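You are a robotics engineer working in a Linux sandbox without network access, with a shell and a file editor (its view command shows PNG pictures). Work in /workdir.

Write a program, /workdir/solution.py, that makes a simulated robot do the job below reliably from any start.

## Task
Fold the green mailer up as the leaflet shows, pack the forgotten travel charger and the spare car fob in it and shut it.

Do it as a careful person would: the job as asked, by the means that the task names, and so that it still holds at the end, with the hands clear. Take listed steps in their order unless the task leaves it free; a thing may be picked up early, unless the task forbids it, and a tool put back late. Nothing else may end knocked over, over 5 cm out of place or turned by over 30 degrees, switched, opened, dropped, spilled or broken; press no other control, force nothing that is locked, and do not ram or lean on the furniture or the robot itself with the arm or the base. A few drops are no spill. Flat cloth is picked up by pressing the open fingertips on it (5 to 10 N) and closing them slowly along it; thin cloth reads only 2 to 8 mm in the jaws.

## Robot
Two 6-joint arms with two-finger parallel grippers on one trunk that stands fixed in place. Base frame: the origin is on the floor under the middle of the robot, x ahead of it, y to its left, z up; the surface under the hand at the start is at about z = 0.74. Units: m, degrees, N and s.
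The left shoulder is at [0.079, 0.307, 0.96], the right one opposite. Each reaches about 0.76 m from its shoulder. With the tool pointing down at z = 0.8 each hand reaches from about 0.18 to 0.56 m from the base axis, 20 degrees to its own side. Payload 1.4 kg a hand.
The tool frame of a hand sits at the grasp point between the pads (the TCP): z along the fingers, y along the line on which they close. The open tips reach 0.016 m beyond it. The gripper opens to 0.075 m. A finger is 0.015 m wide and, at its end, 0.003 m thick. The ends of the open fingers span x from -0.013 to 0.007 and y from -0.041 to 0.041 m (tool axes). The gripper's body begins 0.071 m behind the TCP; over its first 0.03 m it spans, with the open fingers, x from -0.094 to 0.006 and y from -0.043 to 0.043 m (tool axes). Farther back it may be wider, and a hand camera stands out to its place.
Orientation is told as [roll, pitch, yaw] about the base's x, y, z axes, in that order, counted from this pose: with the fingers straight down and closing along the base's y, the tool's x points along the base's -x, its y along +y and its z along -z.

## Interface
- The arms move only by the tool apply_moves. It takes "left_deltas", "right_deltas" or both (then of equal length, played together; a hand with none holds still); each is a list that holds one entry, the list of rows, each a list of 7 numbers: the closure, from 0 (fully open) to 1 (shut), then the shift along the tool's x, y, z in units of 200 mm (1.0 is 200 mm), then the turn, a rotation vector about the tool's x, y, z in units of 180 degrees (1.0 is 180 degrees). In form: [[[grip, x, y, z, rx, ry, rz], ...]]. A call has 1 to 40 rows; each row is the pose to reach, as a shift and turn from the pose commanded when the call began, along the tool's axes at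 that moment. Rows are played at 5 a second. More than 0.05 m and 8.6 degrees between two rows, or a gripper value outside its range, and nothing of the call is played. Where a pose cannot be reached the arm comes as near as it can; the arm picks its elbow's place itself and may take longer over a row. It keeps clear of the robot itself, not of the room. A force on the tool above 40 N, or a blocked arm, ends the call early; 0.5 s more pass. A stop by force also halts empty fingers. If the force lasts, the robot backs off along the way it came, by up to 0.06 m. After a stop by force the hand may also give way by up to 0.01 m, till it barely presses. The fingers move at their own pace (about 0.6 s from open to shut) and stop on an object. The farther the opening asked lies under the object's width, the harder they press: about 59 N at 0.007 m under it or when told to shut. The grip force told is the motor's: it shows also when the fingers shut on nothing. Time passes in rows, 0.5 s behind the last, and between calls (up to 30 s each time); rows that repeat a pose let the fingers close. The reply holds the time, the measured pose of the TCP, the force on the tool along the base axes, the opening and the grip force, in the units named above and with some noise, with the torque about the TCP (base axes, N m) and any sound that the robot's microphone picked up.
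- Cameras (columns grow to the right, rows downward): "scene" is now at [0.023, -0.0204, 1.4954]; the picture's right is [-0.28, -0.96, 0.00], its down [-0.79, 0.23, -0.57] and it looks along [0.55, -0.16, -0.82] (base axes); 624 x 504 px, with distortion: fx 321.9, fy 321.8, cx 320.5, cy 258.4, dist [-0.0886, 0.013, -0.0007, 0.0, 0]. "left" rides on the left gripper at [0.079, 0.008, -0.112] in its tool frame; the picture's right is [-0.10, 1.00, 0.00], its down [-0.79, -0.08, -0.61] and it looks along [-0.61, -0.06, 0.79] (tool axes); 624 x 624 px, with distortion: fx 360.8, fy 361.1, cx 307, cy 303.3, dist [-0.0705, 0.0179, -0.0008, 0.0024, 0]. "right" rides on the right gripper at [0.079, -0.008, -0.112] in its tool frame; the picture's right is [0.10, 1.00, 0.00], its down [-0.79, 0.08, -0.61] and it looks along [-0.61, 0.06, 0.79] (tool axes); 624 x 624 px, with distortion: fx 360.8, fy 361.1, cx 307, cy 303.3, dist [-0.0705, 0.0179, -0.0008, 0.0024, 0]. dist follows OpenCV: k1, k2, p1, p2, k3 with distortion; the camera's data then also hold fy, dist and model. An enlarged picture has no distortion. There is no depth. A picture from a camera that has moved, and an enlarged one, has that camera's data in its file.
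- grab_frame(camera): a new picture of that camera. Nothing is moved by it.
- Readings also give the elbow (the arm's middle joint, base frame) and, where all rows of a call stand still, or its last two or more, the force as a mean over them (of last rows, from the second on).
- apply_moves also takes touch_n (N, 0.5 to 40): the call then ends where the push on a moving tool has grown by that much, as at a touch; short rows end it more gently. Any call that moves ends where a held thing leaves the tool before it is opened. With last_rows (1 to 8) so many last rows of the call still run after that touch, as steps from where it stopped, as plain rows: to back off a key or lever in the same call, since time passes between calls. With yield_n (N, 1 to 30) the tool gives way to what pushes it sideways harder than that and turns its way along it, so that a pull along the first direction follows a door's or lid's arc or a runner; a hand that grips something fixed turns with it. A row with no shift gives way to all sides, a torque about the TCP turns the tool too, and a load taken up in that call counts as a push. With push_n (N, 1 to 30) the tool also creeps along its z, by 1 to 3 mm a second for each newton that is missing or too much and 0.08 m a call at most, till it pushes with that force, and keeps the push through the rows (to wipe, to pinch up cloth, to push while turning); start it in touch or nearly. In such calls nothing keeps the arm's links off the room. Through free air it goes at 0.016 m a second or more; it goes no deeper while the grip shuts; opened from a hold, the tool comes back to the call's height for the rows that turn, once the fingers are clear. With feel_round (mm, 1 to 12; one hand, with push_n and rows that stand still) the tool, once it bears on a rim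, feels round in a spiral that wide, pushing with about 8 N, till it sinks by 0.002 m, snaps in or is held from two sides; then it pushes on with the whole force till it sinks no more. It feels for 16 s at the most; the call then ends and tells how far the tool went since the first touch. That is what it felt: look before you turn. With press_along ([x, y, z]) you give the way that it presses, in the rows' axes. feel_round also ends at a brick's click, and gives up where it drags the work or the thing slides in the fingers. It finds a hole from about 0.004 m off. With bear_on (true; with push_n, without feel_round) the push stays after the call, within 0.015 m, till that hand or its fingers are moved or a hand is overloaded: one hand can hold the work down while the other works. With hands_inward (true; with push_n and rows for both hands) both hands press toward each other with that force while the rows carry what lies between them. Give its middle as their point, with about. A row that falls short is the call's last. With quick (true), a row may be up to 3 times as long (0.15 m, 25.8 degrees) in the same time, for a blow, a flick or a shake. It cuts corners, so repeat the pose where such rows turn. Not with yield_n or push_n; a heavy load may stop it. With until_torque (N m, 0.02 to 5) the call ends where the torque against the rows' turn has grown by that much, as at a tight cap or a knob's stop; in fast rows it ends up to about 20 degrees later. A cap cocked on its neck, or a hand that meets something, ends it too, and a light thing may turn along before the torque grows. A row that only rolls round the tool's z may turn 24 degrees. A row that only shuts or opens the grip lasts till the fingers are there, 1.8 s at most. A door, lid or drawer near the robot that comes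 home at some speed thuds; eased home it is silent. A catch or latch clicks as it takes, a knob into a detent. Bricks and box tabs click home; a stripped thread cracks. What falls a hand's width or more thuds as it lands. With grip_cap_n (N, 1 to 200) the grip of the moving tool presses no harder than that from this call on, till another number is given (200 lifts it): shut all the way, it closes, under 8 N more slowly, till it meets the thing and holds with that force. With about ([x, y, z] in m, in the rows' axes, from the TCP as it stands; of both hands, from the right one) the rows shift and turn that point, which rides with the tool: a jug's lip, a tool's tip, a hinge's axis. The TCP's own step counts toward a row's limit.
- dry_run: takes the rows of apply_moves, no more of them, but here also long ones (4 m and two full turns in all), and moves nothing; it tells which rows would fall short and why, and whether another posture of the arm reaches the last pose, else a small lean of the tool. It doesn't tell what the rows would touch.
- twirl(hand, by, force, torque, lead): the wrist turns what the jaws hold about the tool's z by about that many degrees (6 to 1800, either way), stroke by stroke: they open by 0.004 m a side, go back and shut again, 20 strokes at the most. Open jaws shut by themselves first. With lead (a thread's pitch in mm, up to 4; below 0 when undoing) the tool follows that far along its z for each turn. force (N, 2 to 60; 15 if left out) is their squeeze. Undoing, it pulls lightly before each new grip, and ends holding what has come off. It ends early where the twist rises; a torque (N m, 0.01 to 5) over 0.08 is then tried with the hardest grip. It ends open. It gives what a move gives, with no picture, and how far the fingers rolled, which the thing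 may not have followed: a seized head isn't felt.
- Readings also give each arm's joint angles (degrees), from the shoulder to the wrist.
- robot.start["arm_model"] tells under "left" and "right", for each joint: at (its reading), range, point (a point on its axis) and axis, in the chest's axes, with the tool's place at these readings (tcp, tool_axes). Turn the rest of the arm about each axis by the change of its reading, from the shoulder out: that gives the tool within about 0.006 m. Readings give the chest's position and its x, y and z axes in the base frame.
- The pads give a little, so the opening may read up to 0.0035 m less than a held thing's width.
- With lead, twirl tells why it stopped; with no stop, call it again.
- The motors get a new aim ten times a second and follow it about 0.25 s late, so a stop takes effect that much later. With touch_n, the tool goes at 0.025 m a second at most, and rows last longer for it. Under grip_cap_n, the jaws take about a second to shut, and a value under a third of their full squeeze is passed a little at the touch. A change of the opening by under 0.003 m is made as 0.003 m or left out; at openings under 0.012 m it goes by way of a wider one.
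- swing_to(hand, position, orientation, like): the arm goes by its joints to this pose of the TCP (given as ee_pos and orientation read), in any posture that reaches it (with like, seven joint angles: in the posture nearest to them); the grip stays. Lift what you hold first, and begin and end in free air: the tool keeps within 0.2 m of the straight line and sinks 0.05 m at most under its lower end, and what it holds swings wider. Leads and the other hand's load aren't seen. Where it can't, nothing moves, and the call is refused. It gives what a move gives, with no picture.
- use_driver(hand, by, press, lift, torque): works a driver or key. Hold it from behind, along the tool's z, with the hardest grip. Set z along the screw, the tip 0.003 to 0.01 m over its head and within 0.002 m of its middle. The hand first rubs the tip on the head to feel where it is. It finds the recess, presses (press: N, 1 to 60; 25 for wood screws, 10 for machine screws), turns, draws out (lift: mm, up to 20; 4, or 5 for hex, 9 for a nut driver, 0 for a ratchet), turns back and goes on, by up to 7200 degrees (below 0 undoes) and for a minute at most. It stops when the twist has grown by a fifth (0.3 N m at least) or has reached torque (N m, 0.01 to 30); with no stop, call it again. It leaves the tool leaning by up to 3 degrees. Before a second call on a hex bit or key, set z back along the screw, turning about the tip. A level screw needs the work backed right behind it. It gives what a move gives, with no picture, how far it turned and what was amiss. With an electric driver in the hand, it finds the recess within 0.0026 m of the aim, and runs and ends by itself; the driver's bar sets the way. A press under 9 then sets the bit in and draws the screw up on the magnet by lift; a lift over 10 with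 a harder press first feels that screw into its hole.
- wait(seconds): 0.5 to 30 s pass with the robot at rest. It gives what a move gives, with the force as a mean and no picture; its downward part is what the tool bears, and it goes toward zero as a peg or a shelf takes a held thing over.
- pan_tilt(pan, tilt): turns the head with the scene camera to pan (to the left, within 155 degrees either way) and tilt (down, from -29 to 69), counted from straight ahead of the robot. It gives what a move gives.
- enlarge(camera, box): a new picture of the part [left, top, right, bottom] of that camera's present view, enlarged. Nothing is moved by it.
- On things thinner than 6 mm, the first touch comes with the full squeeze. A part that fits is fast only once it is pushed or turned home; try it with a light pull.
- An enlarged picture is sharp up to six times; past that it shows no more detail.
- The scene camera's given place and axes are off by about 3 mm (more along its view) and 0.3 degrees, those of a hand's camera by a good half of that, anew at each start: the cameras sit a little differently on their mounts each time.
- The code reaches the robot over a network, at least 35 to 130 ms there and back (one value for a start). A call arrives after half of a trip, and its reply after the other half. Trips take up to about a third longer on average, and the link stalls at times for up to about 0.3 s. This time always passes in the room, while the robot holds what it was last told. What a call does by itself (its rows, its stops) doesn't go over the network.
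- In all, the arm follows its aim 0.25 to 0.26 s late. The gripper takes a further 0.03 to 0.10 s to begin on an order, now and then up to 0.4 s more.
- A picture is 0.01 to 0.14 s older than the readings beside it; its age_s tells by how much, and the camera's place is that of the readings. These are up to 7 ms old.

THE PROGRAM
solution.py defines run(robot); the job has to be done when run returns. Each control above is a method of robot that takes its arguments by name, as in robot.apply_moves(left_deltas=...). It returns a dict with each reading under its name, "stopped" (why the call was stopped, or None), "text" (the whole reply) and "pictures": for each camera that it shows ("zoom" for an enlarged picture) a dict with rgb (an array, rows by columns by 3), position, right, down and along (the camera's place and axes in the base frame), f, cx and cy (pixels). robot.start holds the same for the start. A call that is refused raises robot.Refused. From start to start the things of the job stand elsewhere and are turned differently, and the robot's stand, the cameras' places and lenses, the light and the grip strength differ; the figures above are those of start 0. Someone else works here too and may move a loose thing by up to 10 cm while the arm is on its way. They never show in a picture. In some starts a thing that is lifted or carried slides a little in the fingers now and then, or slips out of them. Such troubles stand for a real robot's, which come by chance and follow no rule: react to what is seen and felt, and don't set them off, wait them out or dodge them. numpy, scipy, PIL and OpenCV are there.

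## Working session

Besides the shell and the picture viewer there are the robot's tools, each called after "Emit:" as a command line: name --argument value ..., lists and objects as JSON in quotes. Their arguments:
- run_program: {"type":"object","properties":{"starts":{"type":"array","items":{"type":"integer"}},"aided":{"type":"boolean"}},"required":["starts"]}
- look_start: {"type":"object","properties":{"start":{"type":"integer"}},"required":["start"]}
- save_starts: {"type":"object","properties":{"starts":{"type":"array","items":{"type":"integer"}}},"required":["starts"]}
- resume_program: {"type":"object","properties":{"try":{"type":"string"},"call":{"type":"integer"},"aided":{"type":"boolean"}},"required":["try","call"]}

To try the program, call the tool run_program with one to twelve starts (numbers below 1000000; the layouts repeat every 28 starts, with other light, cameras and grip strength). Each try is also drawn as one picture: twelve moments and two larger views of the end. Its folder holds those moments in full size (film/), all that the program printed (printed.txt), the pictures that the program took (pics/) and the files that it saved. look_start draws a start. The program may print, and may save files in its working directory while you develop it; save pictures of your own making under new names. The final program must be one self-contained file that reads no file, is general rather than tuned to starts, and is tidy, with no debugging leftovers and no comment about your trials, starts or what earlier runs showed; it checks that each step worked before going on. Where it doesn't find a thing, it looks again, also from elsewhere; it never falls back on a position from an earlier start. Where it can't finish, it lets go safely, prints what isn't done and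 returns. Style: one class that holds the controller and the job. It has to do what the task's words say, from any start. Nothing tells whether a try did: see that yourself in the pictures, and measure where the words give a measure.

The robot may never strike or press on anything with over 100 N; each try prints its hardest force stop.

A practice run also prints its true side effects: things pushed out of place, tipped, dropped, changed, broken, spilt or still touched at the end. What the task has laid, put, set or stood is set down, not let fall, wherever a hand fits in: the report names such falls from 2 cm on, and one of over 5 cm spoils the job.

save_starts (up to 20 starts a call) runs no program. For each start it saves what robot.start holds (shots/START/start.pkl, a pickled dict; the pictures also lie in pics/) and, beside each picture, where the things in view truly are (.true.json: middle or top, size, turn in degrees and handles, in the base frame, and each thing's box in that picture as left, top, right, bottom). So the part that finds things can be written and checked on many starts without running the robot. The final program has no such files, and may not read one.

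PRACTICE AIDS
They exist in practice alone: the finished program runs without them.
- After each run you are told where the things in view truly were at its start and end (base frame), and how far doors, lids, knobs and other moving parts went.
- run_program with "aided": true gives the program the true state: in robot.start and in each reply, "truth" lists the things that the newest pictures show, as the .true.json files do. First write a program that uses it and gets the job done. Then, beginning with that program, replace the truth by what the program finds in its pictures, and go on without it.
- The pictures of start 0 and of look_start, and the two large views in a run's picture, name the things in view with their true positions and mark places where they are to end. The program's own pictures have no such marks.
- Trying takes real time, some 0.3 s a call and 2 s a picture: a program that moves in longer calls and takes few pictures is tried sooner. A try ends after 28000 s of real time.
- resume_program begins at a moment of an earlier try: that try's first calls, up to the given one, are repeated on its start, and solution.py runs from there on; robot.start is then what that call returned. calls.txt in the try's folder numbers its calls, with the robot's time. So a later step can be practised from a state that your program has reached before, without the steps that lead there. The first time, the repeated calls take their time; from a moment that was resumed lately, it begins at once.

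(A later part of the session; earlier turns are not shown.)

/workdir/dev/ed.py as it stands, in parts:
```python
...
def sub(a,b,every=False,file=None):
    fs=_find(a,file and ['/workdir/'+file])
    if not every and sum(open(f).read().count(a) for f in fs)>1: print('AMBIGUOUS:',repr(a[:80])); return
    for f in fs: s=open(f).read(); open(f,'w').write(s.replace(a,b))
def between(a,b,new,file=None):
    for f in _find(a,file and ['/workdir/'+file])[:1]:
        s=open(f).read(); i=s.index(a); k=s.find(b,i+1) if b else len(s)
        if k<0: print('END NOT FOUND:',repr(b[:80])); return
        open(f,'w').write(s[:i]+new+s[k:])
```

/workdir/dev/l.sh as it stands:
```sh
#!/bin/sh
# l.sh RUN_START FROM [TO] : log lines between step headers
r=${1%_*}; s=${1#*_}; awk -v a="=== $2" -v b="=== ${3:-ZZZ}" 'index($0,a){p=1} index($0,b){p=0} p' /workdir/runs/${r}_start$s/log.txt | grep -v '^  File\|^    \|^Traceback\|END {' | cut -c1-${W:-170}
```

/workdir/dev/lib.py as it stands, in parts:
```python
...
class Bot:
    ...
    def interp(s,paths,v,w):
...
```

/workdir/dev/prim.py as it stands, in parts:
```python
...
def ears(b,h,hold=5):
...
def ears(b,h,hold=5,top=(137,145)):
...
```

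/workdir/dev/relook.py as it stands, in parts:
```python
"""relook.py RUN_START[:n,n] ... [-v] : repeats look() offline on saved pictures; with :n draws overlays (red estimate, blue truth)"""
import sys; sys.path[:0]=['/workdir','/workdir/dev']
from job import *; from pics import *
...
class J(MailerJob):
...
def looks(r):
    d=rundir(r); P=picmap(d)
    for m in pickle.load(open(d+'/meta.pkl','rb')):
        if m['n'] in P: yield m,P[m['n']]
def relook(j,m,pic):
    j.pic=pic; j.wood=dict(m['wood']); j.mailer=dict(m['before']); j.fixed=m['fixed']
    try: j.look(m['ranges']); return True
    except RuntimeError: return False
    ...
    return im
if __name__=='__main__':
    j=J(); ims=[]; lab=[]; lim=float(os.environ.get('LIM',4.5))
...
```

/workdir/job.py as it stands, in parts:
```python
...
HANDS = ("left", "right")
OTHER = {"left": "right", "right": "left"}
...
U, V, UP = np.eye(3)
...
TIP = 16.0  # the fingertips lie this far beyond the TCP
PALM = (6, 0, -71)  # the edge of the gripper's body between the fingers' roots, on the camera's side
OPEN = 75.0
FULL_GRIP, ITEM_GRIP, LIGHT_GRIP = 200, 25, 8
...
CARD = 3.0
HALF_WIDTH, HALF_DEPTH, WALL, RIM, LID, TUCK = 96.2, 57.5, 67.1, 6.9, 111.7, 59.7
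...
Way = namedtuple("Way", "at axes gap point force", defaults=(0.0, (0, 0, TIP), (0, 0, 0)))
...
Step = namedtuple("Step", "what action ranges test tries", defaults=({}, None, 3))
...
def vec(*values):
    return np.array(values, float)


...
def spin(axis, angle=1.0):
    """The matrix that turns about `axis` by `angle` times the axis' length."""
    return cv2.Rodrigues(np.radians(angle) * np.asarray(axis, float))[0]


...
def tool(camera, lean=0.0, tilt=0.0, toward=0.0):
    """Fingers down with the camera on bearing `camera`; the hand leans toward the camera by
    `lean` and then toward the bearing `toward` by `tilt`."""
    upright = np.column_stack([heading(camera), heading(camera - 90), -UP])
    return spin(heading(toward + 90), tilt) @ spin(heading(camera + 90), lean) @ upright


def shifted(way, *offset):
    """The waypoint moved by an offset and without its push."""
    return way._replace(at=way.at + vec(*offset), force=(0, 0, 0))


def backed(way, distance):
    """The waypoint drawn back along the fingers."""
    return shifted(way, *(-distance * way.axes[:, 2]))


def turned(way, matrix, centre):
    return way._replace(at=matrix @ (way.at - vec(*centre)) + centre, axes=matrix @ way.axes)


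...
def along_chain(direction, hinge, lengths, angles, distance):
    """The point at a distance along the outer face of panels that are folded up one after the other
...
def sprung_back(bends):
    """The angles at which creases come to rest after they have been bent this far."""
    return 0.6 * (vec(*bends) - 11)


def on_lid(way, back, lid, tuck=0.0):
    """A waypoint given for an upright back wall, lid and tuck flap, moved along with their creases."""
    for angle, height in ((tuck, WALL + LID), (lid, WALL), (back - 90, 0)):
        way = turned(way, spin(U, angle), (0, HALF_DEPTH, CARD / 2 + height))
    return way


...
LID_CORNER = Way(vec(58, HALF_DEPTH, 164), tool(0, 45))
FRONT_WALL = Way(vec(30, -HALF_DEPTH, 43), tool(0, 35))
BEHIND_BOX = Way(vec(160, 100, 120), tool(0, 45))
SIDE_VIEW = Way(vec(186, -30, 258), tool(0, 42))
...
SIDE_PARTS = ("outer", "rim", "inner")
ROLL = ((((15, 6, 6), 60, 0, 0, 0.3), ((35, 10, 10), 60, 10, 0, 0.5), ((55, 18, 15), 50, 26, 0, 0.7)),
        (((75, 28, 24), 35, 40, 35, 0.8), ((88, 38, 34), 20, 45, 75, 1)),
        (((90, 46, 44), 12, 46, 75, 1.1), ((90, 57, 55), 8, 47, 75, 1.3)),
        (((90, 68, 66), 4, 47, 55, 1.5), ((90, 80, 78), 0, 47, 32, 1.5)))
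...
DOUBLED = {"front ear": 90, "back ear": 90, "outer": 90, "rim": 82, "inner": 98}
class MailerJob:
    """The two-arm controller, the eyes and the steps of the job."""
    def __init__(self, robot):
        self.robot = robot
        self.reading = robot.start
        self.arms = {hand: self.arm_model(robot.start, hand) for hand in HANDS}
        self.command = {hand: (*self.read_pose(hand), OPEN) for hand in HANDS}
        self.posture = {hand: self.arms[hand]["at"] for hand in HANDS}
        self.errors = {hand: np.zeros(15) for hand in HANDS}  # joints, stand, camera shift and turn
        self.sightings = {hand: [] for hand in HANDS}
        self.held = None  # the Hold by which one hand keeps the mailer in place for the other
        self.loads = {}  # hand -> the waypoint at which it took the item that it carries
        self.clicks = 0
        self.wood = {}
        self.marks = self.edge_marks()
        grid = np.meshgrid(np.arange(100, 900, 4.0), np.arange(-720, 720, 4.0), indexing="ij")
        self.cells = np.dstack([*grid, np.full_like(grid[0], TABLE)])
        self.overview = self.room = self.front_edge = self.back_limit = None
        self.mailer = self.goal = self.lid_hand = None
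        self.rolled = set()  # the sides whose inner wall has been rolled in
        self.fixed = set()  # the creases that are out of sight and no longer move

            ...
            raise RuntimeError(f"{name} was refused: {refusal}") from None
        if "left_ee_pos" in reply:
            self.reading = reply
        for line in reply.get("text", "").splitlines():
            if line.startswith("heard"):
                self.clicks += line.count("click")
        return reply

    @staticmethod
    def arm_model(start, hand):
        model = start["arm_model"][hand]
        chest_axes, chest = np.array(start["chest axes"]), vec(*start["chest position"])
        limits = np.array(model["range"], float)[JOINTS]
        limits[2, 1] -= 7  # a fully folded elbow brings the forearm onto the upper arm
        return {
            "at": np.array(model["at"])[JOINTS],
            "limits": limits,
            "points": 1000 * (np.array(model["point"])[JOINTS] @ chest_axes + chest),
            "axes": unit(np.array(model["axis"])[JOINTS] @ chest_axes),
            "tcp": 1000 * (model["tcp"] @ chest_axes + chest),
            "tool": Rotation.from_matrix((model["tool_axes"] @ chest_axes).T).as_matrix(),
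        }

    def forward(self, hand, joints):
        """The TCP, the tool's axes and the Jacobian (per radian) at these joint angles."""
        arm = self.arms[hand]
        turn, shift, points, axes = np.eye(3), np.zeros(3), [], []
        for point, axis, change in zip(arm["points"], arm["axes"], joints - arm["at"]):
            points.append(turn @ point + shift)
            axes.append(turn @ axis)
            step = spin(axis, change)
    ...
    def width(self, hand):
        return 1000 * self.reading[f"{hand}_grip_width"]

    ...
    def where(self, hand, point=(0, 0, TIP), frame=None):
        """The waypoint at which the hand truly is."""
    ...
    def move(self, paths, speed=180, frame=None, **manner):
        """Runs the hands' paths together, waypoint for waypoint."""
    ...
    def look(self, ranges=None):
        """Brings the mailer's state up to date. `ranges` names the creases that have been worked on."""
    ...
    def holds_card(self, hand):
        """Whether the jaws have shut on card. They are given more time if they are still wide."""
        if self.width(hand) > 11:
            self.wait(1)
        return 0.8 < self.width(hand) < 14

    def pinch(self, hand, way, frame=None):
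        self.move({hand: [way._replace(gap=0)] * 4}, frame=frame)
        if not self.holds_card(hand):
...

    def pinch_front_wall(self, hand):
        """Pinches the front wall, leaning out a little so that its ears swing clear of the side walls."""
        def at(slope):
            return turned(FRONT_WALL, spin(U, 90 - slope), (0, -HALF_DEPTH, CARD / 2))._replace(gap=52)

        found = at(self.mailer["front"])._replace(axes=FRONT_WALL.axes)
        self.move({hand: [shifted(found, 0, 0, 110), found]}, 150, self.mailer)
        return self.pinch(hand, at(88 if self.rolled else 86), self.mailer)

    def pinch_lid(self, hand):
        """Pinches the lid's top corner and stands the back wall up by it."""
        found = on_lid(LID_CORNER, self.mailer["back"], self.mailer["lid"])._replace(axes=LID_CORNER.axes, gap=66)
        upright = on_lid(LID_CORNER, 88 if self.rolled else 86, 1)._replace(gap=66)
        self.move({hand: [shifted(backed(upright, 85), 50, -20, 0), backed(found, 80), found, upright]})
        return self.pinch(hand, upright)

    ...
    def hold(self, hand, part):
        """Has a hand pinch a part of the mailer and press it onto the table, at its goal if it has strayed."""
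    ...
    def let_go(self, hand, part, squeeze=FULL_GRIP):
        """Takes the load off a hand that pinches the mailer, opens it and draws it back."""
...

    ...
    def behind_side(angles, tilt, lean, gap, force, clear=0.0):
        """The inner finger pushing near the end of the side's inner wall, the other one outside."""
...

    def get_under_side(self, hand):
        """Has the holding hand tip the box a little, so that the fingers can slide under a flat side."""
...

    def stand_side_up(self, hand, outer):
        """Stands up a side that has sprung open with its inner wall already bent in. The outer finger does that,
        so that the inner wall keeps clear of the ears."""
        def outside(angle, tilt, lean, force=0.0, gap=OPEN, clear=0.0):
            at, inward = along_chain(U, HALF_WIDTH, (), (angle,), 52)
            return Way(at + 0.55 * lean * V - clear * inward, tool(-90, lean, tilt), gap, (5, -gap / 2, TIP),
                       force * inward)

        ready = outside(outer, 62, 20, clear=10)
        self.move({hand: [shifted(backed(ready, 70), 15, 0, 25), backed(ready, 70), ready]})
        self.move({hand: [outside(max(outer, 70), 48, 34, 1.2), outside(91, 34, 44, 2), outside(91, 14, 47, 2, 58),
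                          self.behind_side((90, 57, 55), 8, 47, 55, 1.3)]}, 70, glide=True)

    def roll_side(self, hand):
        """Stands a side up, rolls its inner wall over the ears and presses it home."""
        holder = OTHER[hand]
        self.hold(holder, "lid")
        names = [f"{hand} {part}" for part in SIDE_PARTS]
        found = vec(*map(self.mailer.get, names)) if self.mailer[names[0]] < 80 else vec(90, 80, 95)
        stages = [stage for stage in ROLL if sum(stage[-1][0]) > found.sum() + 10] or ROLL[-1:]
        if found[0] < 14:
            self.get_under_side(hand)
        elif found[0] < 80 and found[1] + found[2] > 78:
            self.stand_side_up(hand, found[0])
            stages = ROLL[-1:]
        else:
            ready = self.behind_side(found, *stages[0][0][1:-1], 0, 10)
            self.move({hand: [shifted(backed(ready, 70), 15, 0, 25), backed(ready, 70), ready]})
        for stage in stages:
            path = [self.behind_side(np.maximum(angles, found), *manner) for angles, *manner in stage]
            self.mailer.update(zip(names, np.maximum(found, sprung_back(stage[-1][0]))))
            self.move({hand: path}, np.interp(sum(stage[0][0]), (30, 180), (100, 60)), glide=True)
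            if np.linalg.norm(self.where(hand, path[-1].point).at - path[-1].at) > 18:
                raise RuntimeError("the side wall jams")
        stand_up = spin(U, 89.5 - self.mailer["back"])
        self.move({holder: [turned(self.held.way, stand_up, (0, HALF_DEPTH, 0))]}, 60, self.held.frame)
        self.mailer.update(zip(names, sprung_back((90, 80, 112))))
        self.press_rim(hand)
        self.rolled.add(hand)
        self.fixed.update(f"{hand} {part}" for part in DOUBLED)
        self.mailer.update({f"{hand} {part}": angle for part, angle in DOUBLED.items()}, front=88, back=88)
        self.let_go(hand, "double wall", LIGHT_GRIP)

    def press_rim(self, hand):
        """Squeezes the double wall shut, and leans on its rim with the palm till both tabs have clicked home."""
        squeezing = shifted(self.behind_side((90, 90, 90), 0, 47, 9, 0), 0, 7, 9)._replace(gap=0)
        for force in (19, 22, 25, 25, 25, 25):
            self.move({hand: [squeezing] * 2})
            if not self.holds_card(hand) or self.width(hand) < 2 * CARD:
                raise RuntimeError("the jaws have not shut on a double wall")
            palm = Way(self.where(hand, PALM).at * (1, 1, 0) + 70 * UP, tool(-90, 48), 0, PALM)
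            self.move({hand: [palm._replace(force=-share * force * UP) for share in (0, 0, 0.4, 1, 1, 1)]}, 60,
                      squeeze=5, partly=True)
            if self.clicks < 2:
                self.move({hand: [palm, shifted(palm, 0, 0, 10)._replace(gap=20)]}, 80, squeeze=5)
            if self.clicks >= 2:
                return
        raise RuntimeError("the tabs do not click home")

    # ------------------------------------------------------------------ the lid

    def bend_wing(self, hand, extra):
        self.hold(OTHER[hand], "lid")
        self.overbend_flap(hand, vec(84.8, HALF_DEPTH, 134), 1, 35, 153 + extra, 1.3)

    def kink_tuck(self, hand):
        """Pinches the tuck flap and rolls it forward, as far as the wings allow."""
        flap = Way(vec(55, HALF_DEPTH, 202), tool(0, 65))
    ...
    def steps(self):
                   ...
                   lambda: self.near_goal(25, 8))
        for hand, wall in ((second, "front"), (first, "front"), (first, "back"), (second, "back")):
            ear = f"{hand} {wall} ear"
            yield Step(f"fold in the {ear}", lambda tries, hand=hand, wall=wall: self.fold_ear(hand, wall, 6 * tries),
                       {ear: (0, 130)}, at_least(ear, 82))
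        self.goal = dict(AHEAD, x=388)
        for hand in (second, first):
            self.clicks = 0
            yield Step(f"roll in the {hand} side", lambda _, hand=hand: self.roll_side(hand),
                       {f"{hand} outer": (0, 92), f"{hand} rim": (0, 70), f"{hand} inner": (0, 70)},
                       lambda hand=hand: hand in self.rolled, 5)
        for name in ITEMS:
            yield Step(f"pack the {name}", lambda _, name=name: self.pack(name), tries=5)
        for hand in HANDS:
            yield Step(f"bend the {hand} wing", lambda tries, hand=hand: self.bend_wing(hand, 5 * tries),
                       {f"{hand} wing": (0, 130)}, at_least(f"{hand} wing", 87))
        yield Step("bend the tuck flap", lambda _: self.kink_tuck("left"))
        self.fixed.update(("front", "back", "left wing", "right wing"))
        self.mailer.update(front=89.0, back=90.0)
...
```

```bash
cd /workdir; W=170 dev/l.sh 064_197 "roll in the left" | head -62; echo; W=170 dev/l.sh 064_326 "roll in the right" | head -36
```

```text
[349 t406] === roll in the left side (wall 828)
[351 t409]  r[71,68,163] e[-1,0,1] F[-1,0,0] w2.2 |  x381 tilt4 RO4
[353 t411]  l[255,0,40] e[0,0,1] F[-2,-2,1] |  yaw-92
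[355 t413]  l[218,0,10] e[1,-1,-1] F[1,2,-1] | 
[357 t414]  r[58,68,160] e[1,0,0] F[0,-2,6] w2.2 |  tilt0 LO6 LR3 LI3
[359 t416]  l[140,14,114] e[2,-3,-3] F[1,2,0] |  tilt2 B86 LO60 LR8 LI7
[361 t418]  l[47,25,93] e[2,2,3] F[-1,1,1] |  tilt0 B84 LFE97 LO91 LBE100 LR48 LI14
[363 t420]  l[43,26,55] e[-1,5,7] F[0,-1,2] |  LBE97 LR74 LI31
[365 t421]  l[69,26,23] e[0,6,7] F[0,-1,2] |  LFE89 LO89 LBE89 LR76 LI78
[367 t422]  r[58,50,160] e[1,1,0] F[1,0,8] w2.2 |  B89 L3
[369 t423]  l[88,33,27] e[1,0,3] F[-1,0,2] w8.5 |  L5 LR72 LI108
[371 t427]  l[93,-32,70] e[0,1,6] F[-2,1,21] w9.4 |  x384 L4 LR80 LI100
[373 t429]  l[93,-32,80] e[-2,1,0] F[0,0,1] |  F88
[375 t430]  l[88,33,27] e[1,0,-3] F[1,-1,0] w8.6 |  x382
[377 t434]  l[93,-32,70] e[3,-4,2] F[-4,1,27] w9.4 |  LR91 LI90
[379 t437]  l[93,-32,80] e[0,-2,-1] F[0,0,-2] | 
[381 t438]  l[88,33,27] e[2,-3,-3] F[1,-2,1] w8.6 | 
[383 t442]  l[94,-34,70] e[3,-7,0] F[-2,1,27] w9.4 |  LO90
[385 t444]  l[94,-34,80] e[1,-1,-1] F[-1,-1,-1] | 
[387 t445]  l[88,33,27] e[2,-3,-5] F[0,0,0] w8.6 | 
[389 t449]  l[94,-34,70] e[4,-6,0] F[-3,1,30] w9.4 | 
[391 t452]  l[94,-34,80] e[-1,0,-1] F[0,-1,-1] | 
[393 t453]  l[88,33,27] e[1,-2,-4] F[0,1,0] w8.6 | 
[395 t456]  l[93,-33,70] e[3,-6,0] F[-3,2,30] w9.5 |  x384
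[397 t459]  l[93,-33,80] e[-1,0,-2] F[0,0,-1] | 
[399 t460]  l[88,33,27] e[0,-2,-4] F[-1,-1,0] w8.6 |  x382
[401 t464]  l[92,-34,70] e[4,-6,0] F[-3,2,28] w9.5 | 
[403 t467]  l[92,-34,80] e[0,-1,-1] F[0,0,-2] |  L2
[403 t467] WITHDRAW
RuntimeError: the tabs do not click home
[424 t483]   !! right hand out of reach, approached as far as the arm can: row 6 (row 6: joint 4 at its end (1 is at the shoulder); short by 0.008 m and 0.0 degrees)
[426 t484] LOOK(3.2s) x384(+0.9) y0(+3.3) yaw-92(-0.0) F87(-1) B90(-0) T7(-2) LFE80(-10) LBE97(+8) LO90(+1) LR51(-40) LI61(-28) RFE88(+2) RBE94(+2)
[428 t492]  r[58,67,164] e[1,-1,0] F[-3,-1,-1] |  RO0 T10
[430 t494]  r[58,67,164] e[0,0,0] F[0,0,0] w2.3 |  tilt3 L-1 T3
[432 t495]  r[58,67,164] e[1,0,-1] F[0,0,8] w2.2 | 
[433 t495] LOOK(0.2s) x385(+2.4) y0(+3.3) yaw-92(-0.1) F91(+3) B89(-1) LFE78(-11) LBE97(+8) LO90(+0) LR51(-39) LI62(-28) RFE87(+1) RBE94(+2)
[435 t499]  l[74,26,20] e[0,-1,3] F[-2,0,2] | 
[437 t501]  l[83,26,19] e[6,-5,-1] F[-4,8,3] w40.3 |  y-7 yaw-90 L0
[439 t502]  r[59,66,163] e[0,2,0] F[1,-1,8] w2.4 | 
[441 t503]  l[88,33,27] e[8,-11,-7] F[-3,7,2] w40.3 |  x385 y-11 tilt5 L3
[442 t504] WITHDRAW
RuntimeError: the jaws have not shut on a double wall
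[462 t519]   !! right hand would fall short: row 5, 6 (row 5: joint 4 at its end (1 is at the shoulder); short by 0.015 m and 0.0 degrees; no clear posture reaches the la
[465 t521] LOOK(3.4s) x387(+0.4) y-6(+3.1) yaw-91(-0.0) F88(-0) B90(-1) T9(-0) LFE80(-10) LBE97(+8) LO90(+1) LR63(-27) LI61(-29) RFE88(+2) RBE94(+2)
[467 t530]  r[58,67,164] e[-1,-1,0] F[-3,-1,-1] |  x387 y-9 tilt0 L-1 T9
[469 t531]  r[58,67,164] e[-1,0,1] F[0,0,1] w2.3 |  tilt3 T3
[471 t533]  r[58,67,164] e[0,-1,-1] F[0,0,8] w2.3 | 
[472 t533] LOOK(0.3s) x388(+2.3) y-6(+3.5) yaw-91(-0.3) F91(+2) B89(-1) LFE79(-11) LBE97(+8) LO90(+0) LR63(-26) LI61(-29) RFE87(+1) RBE94(+2)
[474 t537]  l[74,26,20] e[-1,-2,1] F[-1,3,3] |  tilt1
[476 t538]  l[83,26,19] e[6,-6,-2] F[-2,8,5] w39.7 |  y-13 LR89 LI92
[478 t539]  r[58,64,163] e[0,3,0] F[2,-1,8] w2.4 |  yaw-88 L1
[480 t540]  l[88,33,27] e[9,-12,-8] F[-3,7,2] w39.5 |  y-16 tilt3 L3
[481 t542] WITHDRAW
RuntimeError: the jaws have not shut on a double wall
[501 t556]   !! right hand would fall short: row 5, 6 (row 5: joint 4 at its end (1 is at the shoulder); short by 0.017 m and 1.0 degrees; no clear posture reaches the la
[504 t559] LOOK(3.3s) x390(-0.2) y-9(+3.3) yaw-91(+0.4) F88(-0) B88(-1) T9(-1) LFE80(-10) LBE97(+8) LO90(+1) LR59(-27) LI61(-32) RFE88(+2) RBE94(+2)
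[506 t567]  r[58,67,164] e[1,-1,2] F[-2,-1,0] |  x390 y-12 yaw-91 tilt0 L-1 LR86 LI93 T9
[508 t569]  r[58,67,164] e[1,-1,2] F[0,0,0] w2.3 |  x388 tilt2 T3
[510 t571]  r[58,67,164] e[1,0,1] F[1,-1,6] w2.3 | 
[511 t571] LOOK(0.2s) x388(+0.4) y-8(+3.6) yaw-91(+0.2) F92(+3) B86(-3) LFE79(-11) LBE97(+8) LO90(+0) LR59(-27) LI61(-32) RFE87(+1) RBE94(+2)
[513 t575]  l[74,26,20] e[-2,-3,2] F[-2,2,1] | 
[515 t576]  l[83,26,19] e[5,-8,-3] F[-1,2,3] w37.3 |  x390 y-15 yaw-88 tilt0 LI96

[271 t336] === roll in the right side (wall 724)
[273 t338]  l[74,67,163] e[0,1,1] F[3,-1,1] w2.2 |  tilt4 LO4
[275 t340]  r[255,0,40] e[0,0,-2] F[-1,1,1] | 
[277 t342]  r[218,0,10] e[1,-2,-2] F[1,0,-2] | 
[279 t343]  l[61,67,161] e[2,-1,0] F[0,0,7] w2.2 |  y9 tilt0 RO6 RI3 RR3
[281 t346]  r[140,14,114] e[1,-2,-1] F[2,-2,-1] |  tilt3 B87 RO61 RI7 RR8
[283 t348]  r[47,25,93] e[2,4,5] F[0,-1,3] |  tilt0 B84 RFE96 RO91 RBE98 RI14 RR47
[285 t350]  r[43,26,55] e[-1,5,8] F[0,0,1] |  RBE96 RI24 RR78
[287 t351]  r[69,26,23] e[-1,6,7] F[0,0,3] |  RFE89 RO89 RBE90 RI71 RR82
[289 t352]  l[61,50,161] e[2,0,0] F[2,0,8] w2.2 |  B89
[291 t354]  r[88,33,27] e[0,3,4] F[-1,0,2] w8.4 |  x392 y11 L4 RI112 RR68
[293 t357]  r[92,-30,70] e[0,2,4] F[-3,-1,20] w9.5 |  x396 B91 L2 RI101 RR80
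[295 t359]  r[92,-30,80] e[0,0,-1] F[0,0,-1] |  F88
[297 t361]  r[88,33,27] e[1,-1,-3] F[0,0,-1] w8.6 |  x393
[299 t364]  r[93,-33,70] e[2,-3,2] F[-3,-1,25] w9.5 |  yaw-87 RI90 RR91
[301 t367]  r[93,-33,80] e[2,-2,-1] F[1,1,-1] | 
[303 t369]  r[88,33,27] e[2,-3,-4] F[0,1,0] w8.6 |  y9
[305 t373]  r[94,-34,70] e[3,-7,-2] F[-2,-1,30] w9.5 | 
[307 t376]  r[94,-34,80] e[1,-1,-2] F[1,1,0] | 
[309 t377]  r[88,33,27] e[2,-4,-6] F[0,-1,0] w8.6 | 
[311 t381]  r[94,-35,70] e[3,-8,-2] F[-2,0,29] w9.5 | 
[313 t384]  r[94,-35,80] e[1,-2,-1] F[0,0,-1] | 
[315 t385]  r[88,33,27] e[2,-5,-5] F[-1,-2,0] w8.6 |  RO90
[317 t389]  r[94,-36,70] e[3,-8,-2] F[-3,-1,30] w9.5 | 
[319 t392]  r[94,-36,80] e[0,-1,-2] F[0,0,0] | 
[321 t393]  r[88,33,27] e[2,-5,-5] F[-1,0,-1] w8.6 | 
[323 t397]  r[94,-35,70] e[2,-6,-2] F[-2,-1,27] w9.5 |  x396
[325 t400]  r[94,-35,80] e[0,-1,-2] F[0,1,-1] | 
[325 t400] WITHDRAW
RuntimeError: the tabs do not click home
[348 t419] LOOK(3.5s) x392(-2.9) y5(-5.1) yaw-88(+0.1) F87(-1) B91(+0) T8(-0) LFE86(+2) LBE94(+2) RFE80(-10) RBE97(+7) RO90(+1) RR65(-25) RI60(-30)
[350 t427]  l[58,67,164] e[0,-1,0] F[-4,1,0] |  LO0 T9
[352 t430]  l[58,67,164] e[-1,0,0] F[0,0,2] w2.4 |  x394 tilt5 L0 T3
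[354 t431]  l[58,67,164] e[0,0,-1] F[1,-1,7] w2.4 | 
[355 t431] LOOK(0.2s) x390(-4.3) y4(-5.1) yaw-87(-0.3) F98(+10) B85(-6) T4(+1) LFE83(-1) LBE94(+2) RFE76(-13) RBE97(+7) RO90(-0) RR65(-25) RI60(-30)
[357 t435]  r[74,26,20] e[0,-4,2] F[-2,0,4] |  tilt1 B89 L-1
```

```bash
cd /workdir && python3 - <<'X'
import glob,re
for f in sorted(glob.glob('runs/057*/log.txt')+glob.glob('runs/06[04]*/log.txt')):
    st={}; out=None; heard=''
    for l in open(f):
        if '|' in l:
            for k,v in re.findall(r' ([A-Z]+)(-?\d+)',l.split('|')[1]): st[k]=int(v)
        m=re.search(r'=== (roll in the (\w+))?',l)
        if m:
            if out: print(out[:200]); out=None
            if m[1]: s=m[2][0].upper(); out=f"{f[5:17]} {s}"
        if out:
            if 'heard' in l: heard+='*'*l.count('click')
            if 'WITHDRAW' in l: out+=' WITHDRAW'
            m=re.search(s.lower()+r'\[(88,\d+,\d+|\d+,-\d+,70)\] e(\[.*?\]) F\[.*?,.*?,(.*?)\]',l)
            if m:
                out+=(f" | sq R{st.get(s+'R')}" if m[1][:3]=='88,' and m[1][-2:]!='70' else f" p{m[1][:-3]} {m[3]}N R{st.get(s+'R')}")+heard; heard=''
    if out: print(out[:200])
X
grep -n -i "heard" runs/064_start197/calls.txt | head; sed -n 371,378p runs/064_start197/calls.txt | cut -c1-300
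```

```text
057_start168 L | sq R71 p93,-34 25N R86**
057_start168 R | sq R70 p87,-31 22N R91** | sq R91
057_start171 L | sq R69 p93,-35 23N R90**
057_start171 R | sq R72 p88,-32 22N R85**
057_start173 L | sq R68 p90,-32 21N R65 | sq R62 p88,-29 25N R69 | sq R64 p88,-30 26N R73 | sq R73 p88,-35 28N R82**
057_start173 R | sq R69 p87,-30 19N R81**
057_start177 L | sq R69 p90,-33 24N R71 | sq R68 p88,-29 25N R76 | sq R76 p89,-30 29N R86**
057_start177 R | sq R75 p90,-31 18N R85**
057_start181 R | sq R68 p90,-33 24N R74 | sq R76 p90,-31 26N R91**
057_start181 L | sq R72 WITHDRAW | sq R80** WITHDRAW | sq R78 WITHDRAW | sq R79 p94,-39 24N R91
057_start183 R | sq R69 p88,-31 20N R83**
057_start183 L | sq R71 p88,-32 20N R85**
057_start185 L | sq R69 p91,-33 24N R72 | sq R72 p91,-31 27N R81**
057_start185 R | sq R70 p89,-30 20N R86**
057_start187 R | sq R68 p91,-33 23N R81**
057_start187 L | sq R70 p90,-33 19N R87**
057_start194 L | sq R72 p88,-32 23N R78
057_start194 R | sq R76** p89,-31 21N R90**
057_start195 R | sq R67 p90,-34 24N R73 | sq R75 p90,-32 26N R86**
057_start195 L | sq R74 p90,-34 20N R84**
060_start197 L | sq R69 p93,-37 22N R69 | sq R67 p93,-36 26N R75 | sq R78 p95,-39 26N R83**
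060_start197 R | sq R72 p87,-32 20N R90**
060_start198 R | sq R70 p93,-34 22N R84**
060_start198 L | sq R75 p90,-33 21N R87** | sq R87
060_start200 L | sq R66 p90,-34 24N R72 | sq R73 p89,-31 28N R82** | sq R82
060_start200 R | sq R78 WITHDRAW | sq R72 p90,-36 20N R85**
060_start202 R | sq R68 p89,-31 21N R83**
060_start202 L | sq R69 p89,-32 19N R90**
060_start203 R | sq R69 p89,-31 23N R86**
060_start203 L | sq R72 p89,-34 23N R90** | sq R90
060_start204 L | sq R67 p90,-34 26N R74 | sq R78 p89,-32 28N R82**
060_start204 R | sq R73 p89,-33 21N R90** | sq R90
060_start206 R | sq R73 p88,-33 20N R76 | sq R76 p88,-34 26N R82**
060_start206 L | sq R72 p87,-31 17N R81**
060_start208 L | sq R72 p89,-31 21N R81**
060_start208 R | sq R70 p88,-30 20N R88**
060_start210 L | sq R68 p93,-34 26N R73 | sq R77 p92,-31 28N R89**
060_start210 R | sq RNone p90,-41 22N RNone | sq RNone p90,-40 24N RNone | sq RNone p90,-40 25N RNone | sq RNone p90,-41 27N RNone | sq RNone p90,-41 26N RNone | sq RNone p90,-40 26N RNone WITHDRAW WI
060_start216 L | sq R68 p90,-34 22N R71 | sq R71 p90,-33 27N R80**
060_start216 R | sq R78 WITHDRAW | sq R72 p91,-37 20N R87**
060_start220 R | sq R73 p89,-34 21N R80**
060_start220 L | sq R71 p90,-33 22N R89**
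064_start197 L | sq R72 p93,-32 21N R80 | sq R80 p93,-32 27N R91 | sq R91 p94,-34 27N R91 | sq R91 p94,-34 30N R91 | sq R91 p93,-33 30N R91 | sq R91 p92,-34 28N R91 WITHDRAW | sq R91 WITHDRAW | sq R89
064_start198 R | sq R69 p91,-31 22N R85**
064_start198 L | sq R69 p91,-28 19N R83**
064_start200 L | sq R74 p92,-31 26N R80**
064_start200 R | sq R73 p90,-28 17N R86**
064_start203 R | sq R69 p89,-29 21N R88**
064_start203 L | sq R72 p90,-28 18N R87** | sq R87
064_start206 R | sq R68 p89,-30 21N R67 | sq R64 p89,-30 26N R72 | sq R63 p90,-30 27N R77
064_start206 L | sq R75** p89,-29 19N R83**
064_start207 R | sq R68 p92,-31 22N R78
064_start207 L | sq R71** p91,-29 22N R90**
064_start210 L | sq R68 p93,-31 27N R77 | sq R77 p93,-29 29N R91**
064_start210 R | sq R71 p89,-29 20N R89**
064_start216 L | sq R68 p92,-30 22N R71 | sq R68 p91,-29 28N R80**
064_start216 R | sq R72 p91,-29 18N R82**
064_start321 R | sq R73 p91,-30 24N R91**
064_start321 L | sq R72 p90,-29 17N R85**
064_start324 R | sq R71 p91,-31 21N R81**
064_start324 L | sq R71 p91,-31 22N R91**
064_start326 R | sq R68 p92,-30 20N R80 | sq R80 p93,-33 25N R91 | sq R91 p94,-34 30N R91 | sq R91 p94,-35 29N R91 | sq R91 p94,-36 30N R91 | sq R91 p94,-35 27N R91 WITHDRAW | sq R88 p96,-38 24N R90 |
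064_start333 L | sq R72 p92,-30 19N R78 | sq R78 p93,-32 26N R91**
064_start333 R | sq R77 p89,-29 20N R88**
371 426.7 s apply_moves
372 426.8 s dry_run
373 429.3 s apply_moves
374 429.4 s dry_run
375 430.4 s apply_moves
376 430.6 s dry_run
377 434.1 s apply_moves
378 434.2 s dry_run
```

```bash
cd /workdir && ls runs/064_start197/film runs/064_start326/film; W=170 dev/l.sh 064_197 "roll in the left" | sed -n 63,80p;  W=170 dev/l.sh 064_326 "roll in the right" | sed -n 36,44p; W=170 dev/l.sh 064_326 "roll in the right" | grep -n -A8 "r\[74,26,20\]" | grep -E "r\[(74|83|88)" | head -20
```

```text
runs/064_start197/film:
00_0s.png
01_26s.png
02_55s.png
03_85s.png
04_119s.png
05_172s.png
06_215s.png
07_304s.png
08_423s.png
09_529s.png
10_622s.png
11_705s.png

runs/064_start326/film:
00_0s.png
01_27s.png
02_56s.png
03_78s.png
04_109s.png
05_155s.png
06_226s.png
07_313s.png
08_435s.png
09_512s.png
10_601s.png
11_696s.png
[517 t578]  r[59,57,165] e[0,5,0] F[2,0,6] w2.3 |  L2 LR84
[519 t579]   !! stopped in row 2 (left hand): the held thing left the tool; the commanded pose is now the measured one
[521 t580]  l[88,33,27] e[0,0,1] F[-1,0,1] w8.6 |  x392 y-13 yaw-90 LR82 LI99
[523 t584]  l[93,-32,70] e[0,3,5] F[-1,0,21] w9.4 |  x398 LR89 LI92
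[525 t586]  l[93,-32,80] e[0,1,-1] F[0,1,0] | 
[527 t587]  l[88,33,27] e[2,-2,-3] F[0,1,0] w8.6 |  x394
[529 t591]  l[94,-33,70] e[1,-3,2] F[-1,1,26] w9.4 |  x398
[531 t594]  l[94,-33,80] e[0,0,-1] F[0,-1,0] |  LI90
[533 t595]  l[88,33,27] e[1,-3,-4] F[0,0,1] w8.6 |  x396
[535 t599]  l[94,-34,70] e[3,-5,0] F[-2,0,28] w9.4 |  x398 LR90
[537 t602]  l[94,-34,80] e[-1,1,-1] F[1,-1,0] | 
[539 t603]  l[88,33,27] e[1,-2,-5] F[0,0,1] w8.6 | 
[541 t607]  l[93,-34,70] e[3,-5,0] F[-2,0,28] w9.4 |  x400
[543 t609]  l[93,-34,80] e[-1,0,-1] F[0,1,0] | 
[545 t610]  l[88,33,27] e[1,-2,-4] F[-1,1,1] w8.6 |  x398
[547 t614]  l[93,-33,70] e[2,-5,0] F[-2,0,28] w9.4 |  x401
[549 t617]  l[93,-33,80] e[-2,-1,-1] F[1,-1,0] | 
[551 t618]  l[88,33,27] e[0,-4,-4] F[0,0,0] w8.6 |  x398
[357 t435]  r[74,26,20] e[0,-4,2] F[-2,0,4] |  tilt1 B89 L-1
[359 t437]  r[83,26,19] e[7,-4,-1] F[-1,0,1] |  yaw-89 RI92 RR88
[361 t438]  l[58,55,163] e[-2,2,0] F[1,-1,8] w2.2 |  L2
[363 t439]  r[88,33,27] e[5,-8,-5] F[-1,-1,0] w8.6 |  y7
[365 t443]  r[96,-38,70] e[0,-1,4] F[-2,-2,24] w9.5 |  x398 yaw-87 RI90 RR90
[367 t445]  r[96,-38,80] e[0,-1,-1] F[0,0,-1] | 
[369 t446]  r[88,33,27] e[5,-5,-5] F[-1,0,0] w8.6 | 
[371 t450]  r[96,-36,70] e[2,-6,1] F[-2,-1,29] w9.5 | 
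[373 t452]  r[96,-36,80] e[0,-1,-2] F[0,0,-1] | 
36:[357 t435]  r[74,26,20] e[0,-4,2] F[-2,0,4] |  tilt1 B89 L-1
37-[359 t437]  r[83,26,19] e[7,-4,-1] F[-1,0,1] |  yaw-89 RI92 RR88
39-[363 t439]  r[88,33,27] e[5,-8,-5] F[-1,-1,0] w8.6 |  y7
42-[369 t446]  r[88,33,27] e[5,-5,-5] F[-1,0,0] w8.6 | 
64:[429 t520]  r[74,26,20] e[1,-1,3] F[-2,0,1] | 
65-[431 t522]  r[83,26,19] e[6,-4,-2] F[-3,-5,2] w40.5 |  y12 yaw-89 L0
67-[435 t524]  r[88,33,27] e[9,-10,-8] F[-2,-7,1] w40.5 |  x402 y16 tilt5 L3
76:[468 t560]  r[74,26,20] e[-1,-3,3] F[-3,-1,2] | 
78-[472 t563]  r[83,26,19] e[7,0,0] F[-1,0,2] |  x408 tilt0 RI92 RR87
80-[476 t565]  r[88,33,27] e[5,-7,-5] F[-2,-2,0] w8.6 |  y11
83-[482 t572]  r[88,33,27] e[3,-4,-5] F[0,-1,-1] w8.6 |  x409 y13 tilt2 L1
114:[556 t662]  r[74,26,20] e[0,0,2] F[-2,-2,2] | 
115-[558 t664]  r[83,26,19] e[7,-6,-3] F[-4,-8,5] w40.5 |  x394 y8 yaw-93 L1 RI92 RR88
117-[562 t666]  r[88,33,27] e[10,-12,-8] F[-4,-7,0] w40.5 |  y12 L4
```

```bash
cd /workdir && cat > tmp/r3.py <<'X'
import sys; sys.path[:0]=['/workdir','/workdir/dev']
from relook import *
import multiprocessing as mp
def one(d):
    j=J(); r=d.split('/')[-1].replace('start',''); out=[]; done=set()
    for m,pic in looks(r):
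        k=[n for n in (m['ranges'] or {}) if 'outer' in n and n in m['fixed']]
        if not k: continue
        h=k[0].split()[0]; names=[f'{h} {p}' for p in SIDE_PARTS]
        m=dict(m,fixed=m['fixed']-{f'{h} {p}' for p in DOUBLED}); ref=m['after']; o=f"{r}:{m['n']} {h[0]}"
        for rg in ({names[0]:(0,92),names[1]:(0,70),names[2]:(0,70)},{names[0]:(0,92)}):
            ok=relook(j,dict(m,ranges=rg),pic); e=j.mailer; o+=' | '+' '.join(f"{e[n]:3.0f}" for n in names)+f" d{e['x']-ref['x']:+.0f}{e['y']-ref['y']:+.0f}{e['yaw']-ref['yaw']:+.0f}"+('' if ok else ' FAIL')
        out.append(o)
    return out
if __name__=='__main__':
    R=sum(mp.Pool(2).map(one,sorted(glob.glob('runs/06[04]*'))),[])
    for a,b in zip(R[::2],R[1::2]+['']): print(a,'   ',b)
X
time OMP_NUM_THREADS=1 python3 tmp/r3.py
```

```text
060_197:335 l |  90  44  65 d-0+0-0 |  90  82  98 d-0+0-0     060_197:374 r |  90  26  70 d-0-0+0 |  90  82  98 d-0-0+0
060_198:323 r |  91  68  44 d-0-1+0 |  91  82  98 d-0-1+0     060_198:362 l |  91  61  58 d-0+2+0 |  91  82  98 d-0+2+0
060_200:329 l |  90  61  70 d+0+0-0 |  90  82  98 d+0+0-0     060_200:409 r |  90  66  53 d-0+0-0 |  90  82  98 d+0+0-0
060_202:331 r |  90  54  69 d-0-0+0 |  90  82  98 d+0-0+0     060_202:370 l |  90  59  67 d+0-0+0 |  90  82  98 d+0-0+0
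060_203:298 r |  91  63  70 d-0-1+0 |  91  82  98 d-0-1+0     060_203:337 l |  91   6   5 d-0+1-0 |  91  82  98 d-0+1-0
060_204:329 l |  91  46  60 d+0+1-0 |  91  82  98 d+0+1-0     060_204:368 r |  91  38  70 d-0-1+0 |  91  82  98 d-0-1+0
060_206:336 r |  90  62  60 d-0-1+0 |  90  82  98 d-0-1+0     060_206:375 l |  88  62  71 d-0-2+0 |  88  82  98 d-0-2+0
060_208:299 l |  90  59  67 d-0+0-0 |  90  82  98 d-0+0-0     060_208:338 r |  90  67  60 d-0-0+0 |  90  82  98 d+0-0+0
060_210:329 l |  91  61  52 d+0+1-0 |  91  82  98 d+0+1-0     060_216:321 l |  91  59  68 d-0+1-0 |  91  82  98 d-0+1-0
060_216:401 r |  90  64  62 d-0-0+0 |  90  82  98 d-0-0+0     060_220:356 r |  90  74  50 d+0-0+0 |  90  82  98 d+0-0+0
060_220:395 l |  90   7   0 d-0-0+0 |  90  82  98 d+0-0+0     064_198:323 r |  91  66  68 d-0-1+0 |  91  82  98 d-0-1+0
064_198:362 l |  91  49  68 d-0+1+0 |  91  82  98 d-0+1+0     064_200:323 l |  90   8   7 d+0+0+0 |  90  82  98 d+0+0+0
064_200:362 r |  90  72  59 d-0-0-0 |  90  82  98 d-0-0+0     064_203:298 r |  91  71  47 d-0-1+0 |  91  82  98 d-0-1+0
064_203:337 l |  91  54  70 d-0+1-0 |  91  82  98 d-0+1-0     064_206:343 r |  90  57  60 d+0-0+0 |  90  82  98 d+0-0+0
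064_206:382 l |  88  63  71 d-0-2+0 |  88  82  98 d+0-2+0     064_207:317 r |  91  65  61 d+0-1+0 |  91  82  98 d+0-1+0
064_207:356 l |  91  70  47 d-0+1-0 |  91  82  98 d-0+1-0     064_210:377 l |  91   7   7 d+0+1+0 |  91  82  98 d+0+1-0
064_210:416 r |  91  66  63 d-0-1+0 |  91  82  98 d-0-1+0     064_216:304 l |  91  72  51 d-0+1-0 |  91  82  98 d-0+1-0
064_216:344 r |  91  56  63 d-0-0-0 |  91  82  98 d-0-0+0     064_321:315 r |  91  66  63 d-0-1+0 |  91  82  98 d-0-1+0
064_321:354 l |  91  49  71 d-0+1-0 |  91  82  98 d+0+1-0     064_324:331 r |  90  71  50 d+0-0+0 |  90  82  98 d+0-0+0
064_324:370 l |  90  63  56 d-0+0+0 |  90  82  98 d-0+0+0     064_333:304 l |  90  72  52 d-0+0-0 |  90  82  98 d+0+0-0
064_333:343 r |  90  65  52 d-0-0+0 |  90  82  98 d-0-0+0     
real	1m20.023s
user	2m30.870s
sys	0m0.506s
```

```bash
cd /workdir && PYTHONPATH=dev python3 - <<'X'
from ed import *
between('    def roll_side(self, hand):','    # ------------------------------------------------------------------ the lid','''    def roll_side(self, hand):
        """Stands a side up, rolls its inner wall over the ears and presses it home."""
        def come_to(way):
            self.move({hand: [shifted(backed(way, 70), 15, 0, 25), backed(way, 70), way]})

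        holder = OTHER[hand]
        self.hold(holder, "lid")
        names = [f"{hand} {part}" for part in SIDE_PARTS]
        doubled = {f"{hand} {part}": angle for part, angle in DOUBLED.items()}
        found = vec(*map(self.mailer.get, names))
        stages = [stage for stage in ROLL if sum(stage[-1][0]) > found.sum() + 10] or ROLL[-1:]
        if found[0] < 14:
            self.get_under_side(hand)
        elif found[0] > 80:
            come_to(shifted(ASTRIDE_SIDE, 0, 0, 5)._replace(gap=50))
            stages = []
        elif found[1] + found[2] > 78:
            come_to(self.outside_wall(found[0], 62, 20, clear=10))
            self.stand_side_up(hand, found[0])
            stages = ROLL[-1:]
        else:
            come_to(self.behind_side(found, *stages[0][0][1:-1], 0, 10))
        for stage in stages:
            path = [self.behind_side(np.maximum(angles, found), *manner) for angles, *manner in stage]
            self.mailer.update(zip(names, np.maximum(found, sprung_back(stage[-1][0]))))
            self.move({hand: path}, np.interp(sum(stage[0][0]), (30, 180), (100, 60)), glide=True)
            if np.linalg.norm(self.where(hand, path[-1].point).at - path[-1].at) > 18:
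                raise RuntimeError("the side wall jams")
        stand_up = spin(U, 89.5 - self.mailer["back"])
        self.move({holder: [turned(self.held.way, stand_up, (0, HALF_DEPTH, 0))]}, 60, self.held.frame)
        self.press_rim(hand)
        self.mailer.update(doubled, front=88, back=88)
        self.let_go(hand, "double wall", LIGHT_GRIP)
        self.look({names[0]: (0, 92)})
        if self.mailer[names[0]] < 84:
            raise RuntimeError("the tabs do not hold the side wall")
        self.mailer.update(doubled)
        self.fixed.update(doubled)
        self.rolled.add(hand)

    def press_rim(self, hand):
        """Squeezes the double wall shut and leans on its rim with the palm, once more after both tabs have
        clicked. As they may go home unheard, it does so five times at most."""
        self.clicks = 0
        for force in (19, 23, 24, 24, 24):
            clicked = self.clicks >= 2
            self.move({hand: [ASTRIDE_SIDE] * 2})
            if not self.holds_card(hand) or self.width(hand) < 2 * CARD:
                raise RuntimeError("the jaws have not shut on a double wall")
            palm = Way(self.where(hand, PALM).at * (1, 1, 0) + 70 * UP, tool(-90, 48), 0, PALM)
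            self.move({hand: [palm._replace(force=-share * force * UP) for share in (0, 0, 0.4, 1, 1, 1)]}, 60,
                      squeeze=5, partly=True)
            if clicked:
                return
            self.move({hand: [palm, shifted(palm, 0, 0, 10)._replace(gap=20)]}, 80, squeeze=5)

''')
between('    def stand_side_up(self, hand, outer):','    def roll_side(self, hand):','''    @staticmethod
    def outside_wall(angle, tilt, lean, force=0.0, gap=OPEN, clear=0.0):
        """The outer finger pushing on a side's outer wall."""
        at, inward = along_chain(U, HALF_WIDTH, (), (angle,), 52)
        return Way(at + 0.55 * lean * V - clear * inward, tool(-90, lean, tilt), gap, (5, -gap / 2, TIP),
                   force * inward)

    def stand_side_up(self, hand, outer):
        """Stands up a side that has sprung open with its inner wall already bent in. The outer finger does that,
        so that the inner wall keeps clear of the ears."""
        pushes = ((max(outer, 70), 48, 34, 1.2), (91, 34, 44, 2), (91, 14, 47, 2, 58))
        path = [self.outside_wall(*push) for push in pushes] + [self.behind_side((90, 57, 55), 8, 47, 55, 1.3)]
        self.move({hand: path}, 70, glide=True)

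''')
sub('''            self.clicks = 0
            yield Step(f"roll in''','''            yield Step(f"roll in''')
sub('''{f"{hand} outer": (0, 92), f"{hand} rim": (0, 70), f"{hand} inner": (0, 70)},
                       lambda hand=hand: hand in self.rolled, 5)''','''{f"{hand} outer": (0, 92), f"{hand} rim": (0, 70), f"{hand} inner": (0, 70)}, tries=5)''')
sub('''BEHIND_BOX = Way(''','''ASTRIDE_SIDE = Way(vec(ASTRIDE_AT), tool(-90, 47), 0, (5, 4.5, TIP))
BEHIND_BOX = Way(''')
sub('''        return self.pinch(hand, at(88 if self.rolled else 86), self.mailer)''','''        return self.pinch(hand, at(self.held_slope()), self.mailer)''')
sub('''on_lid(LID_CORNER, 88 if self.rolled else 86, 1)''','''on_lid(LID_CORNER, self.held_slope(), 1)''')
sub('''    def pinch_front_wall(self, hand):
        """Pinches the front wall, leaning out a little so that its ears swing clear of the side walls."""
''','''    def held_slope(self):
        """The slope at which the front or back wall is held. Till a side stands, they lean out a little, so that
        their ears swing clear of the side walls."""
        return 88 if any(self.mailer[f"{hand} outer"] > 80 for hand in HANDS) else 86

    def pinch_front_wall(self, hand):
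''')
X
sed -i 's/vec(ASTRIDE_AT)/vec(0, 0, 0)/' src/a_head.py; ./build.sh; python3 - <<'X'
from job import *
np.set_printoptions(precision=2,suppress=True)
w=shifted(MailerJob.behind_side((90, 90, 90), 0, 47, 9, 0), 0, 7, 9); print(w, np.abs(w.axes-tool(-90,47)).max())
X
```

```text
Way(at=array([87.8 , 32.85, 26.6 ]), axes=array([[ 0.  , -1.  ,  0.  ],
       [-0.68, -0.  ,  0.73],
       [-0.73, -0.  , -0.68]]), gap=9, point=(5, 4.5, 16.0), force=(0, 0, 0)) 0.0
```

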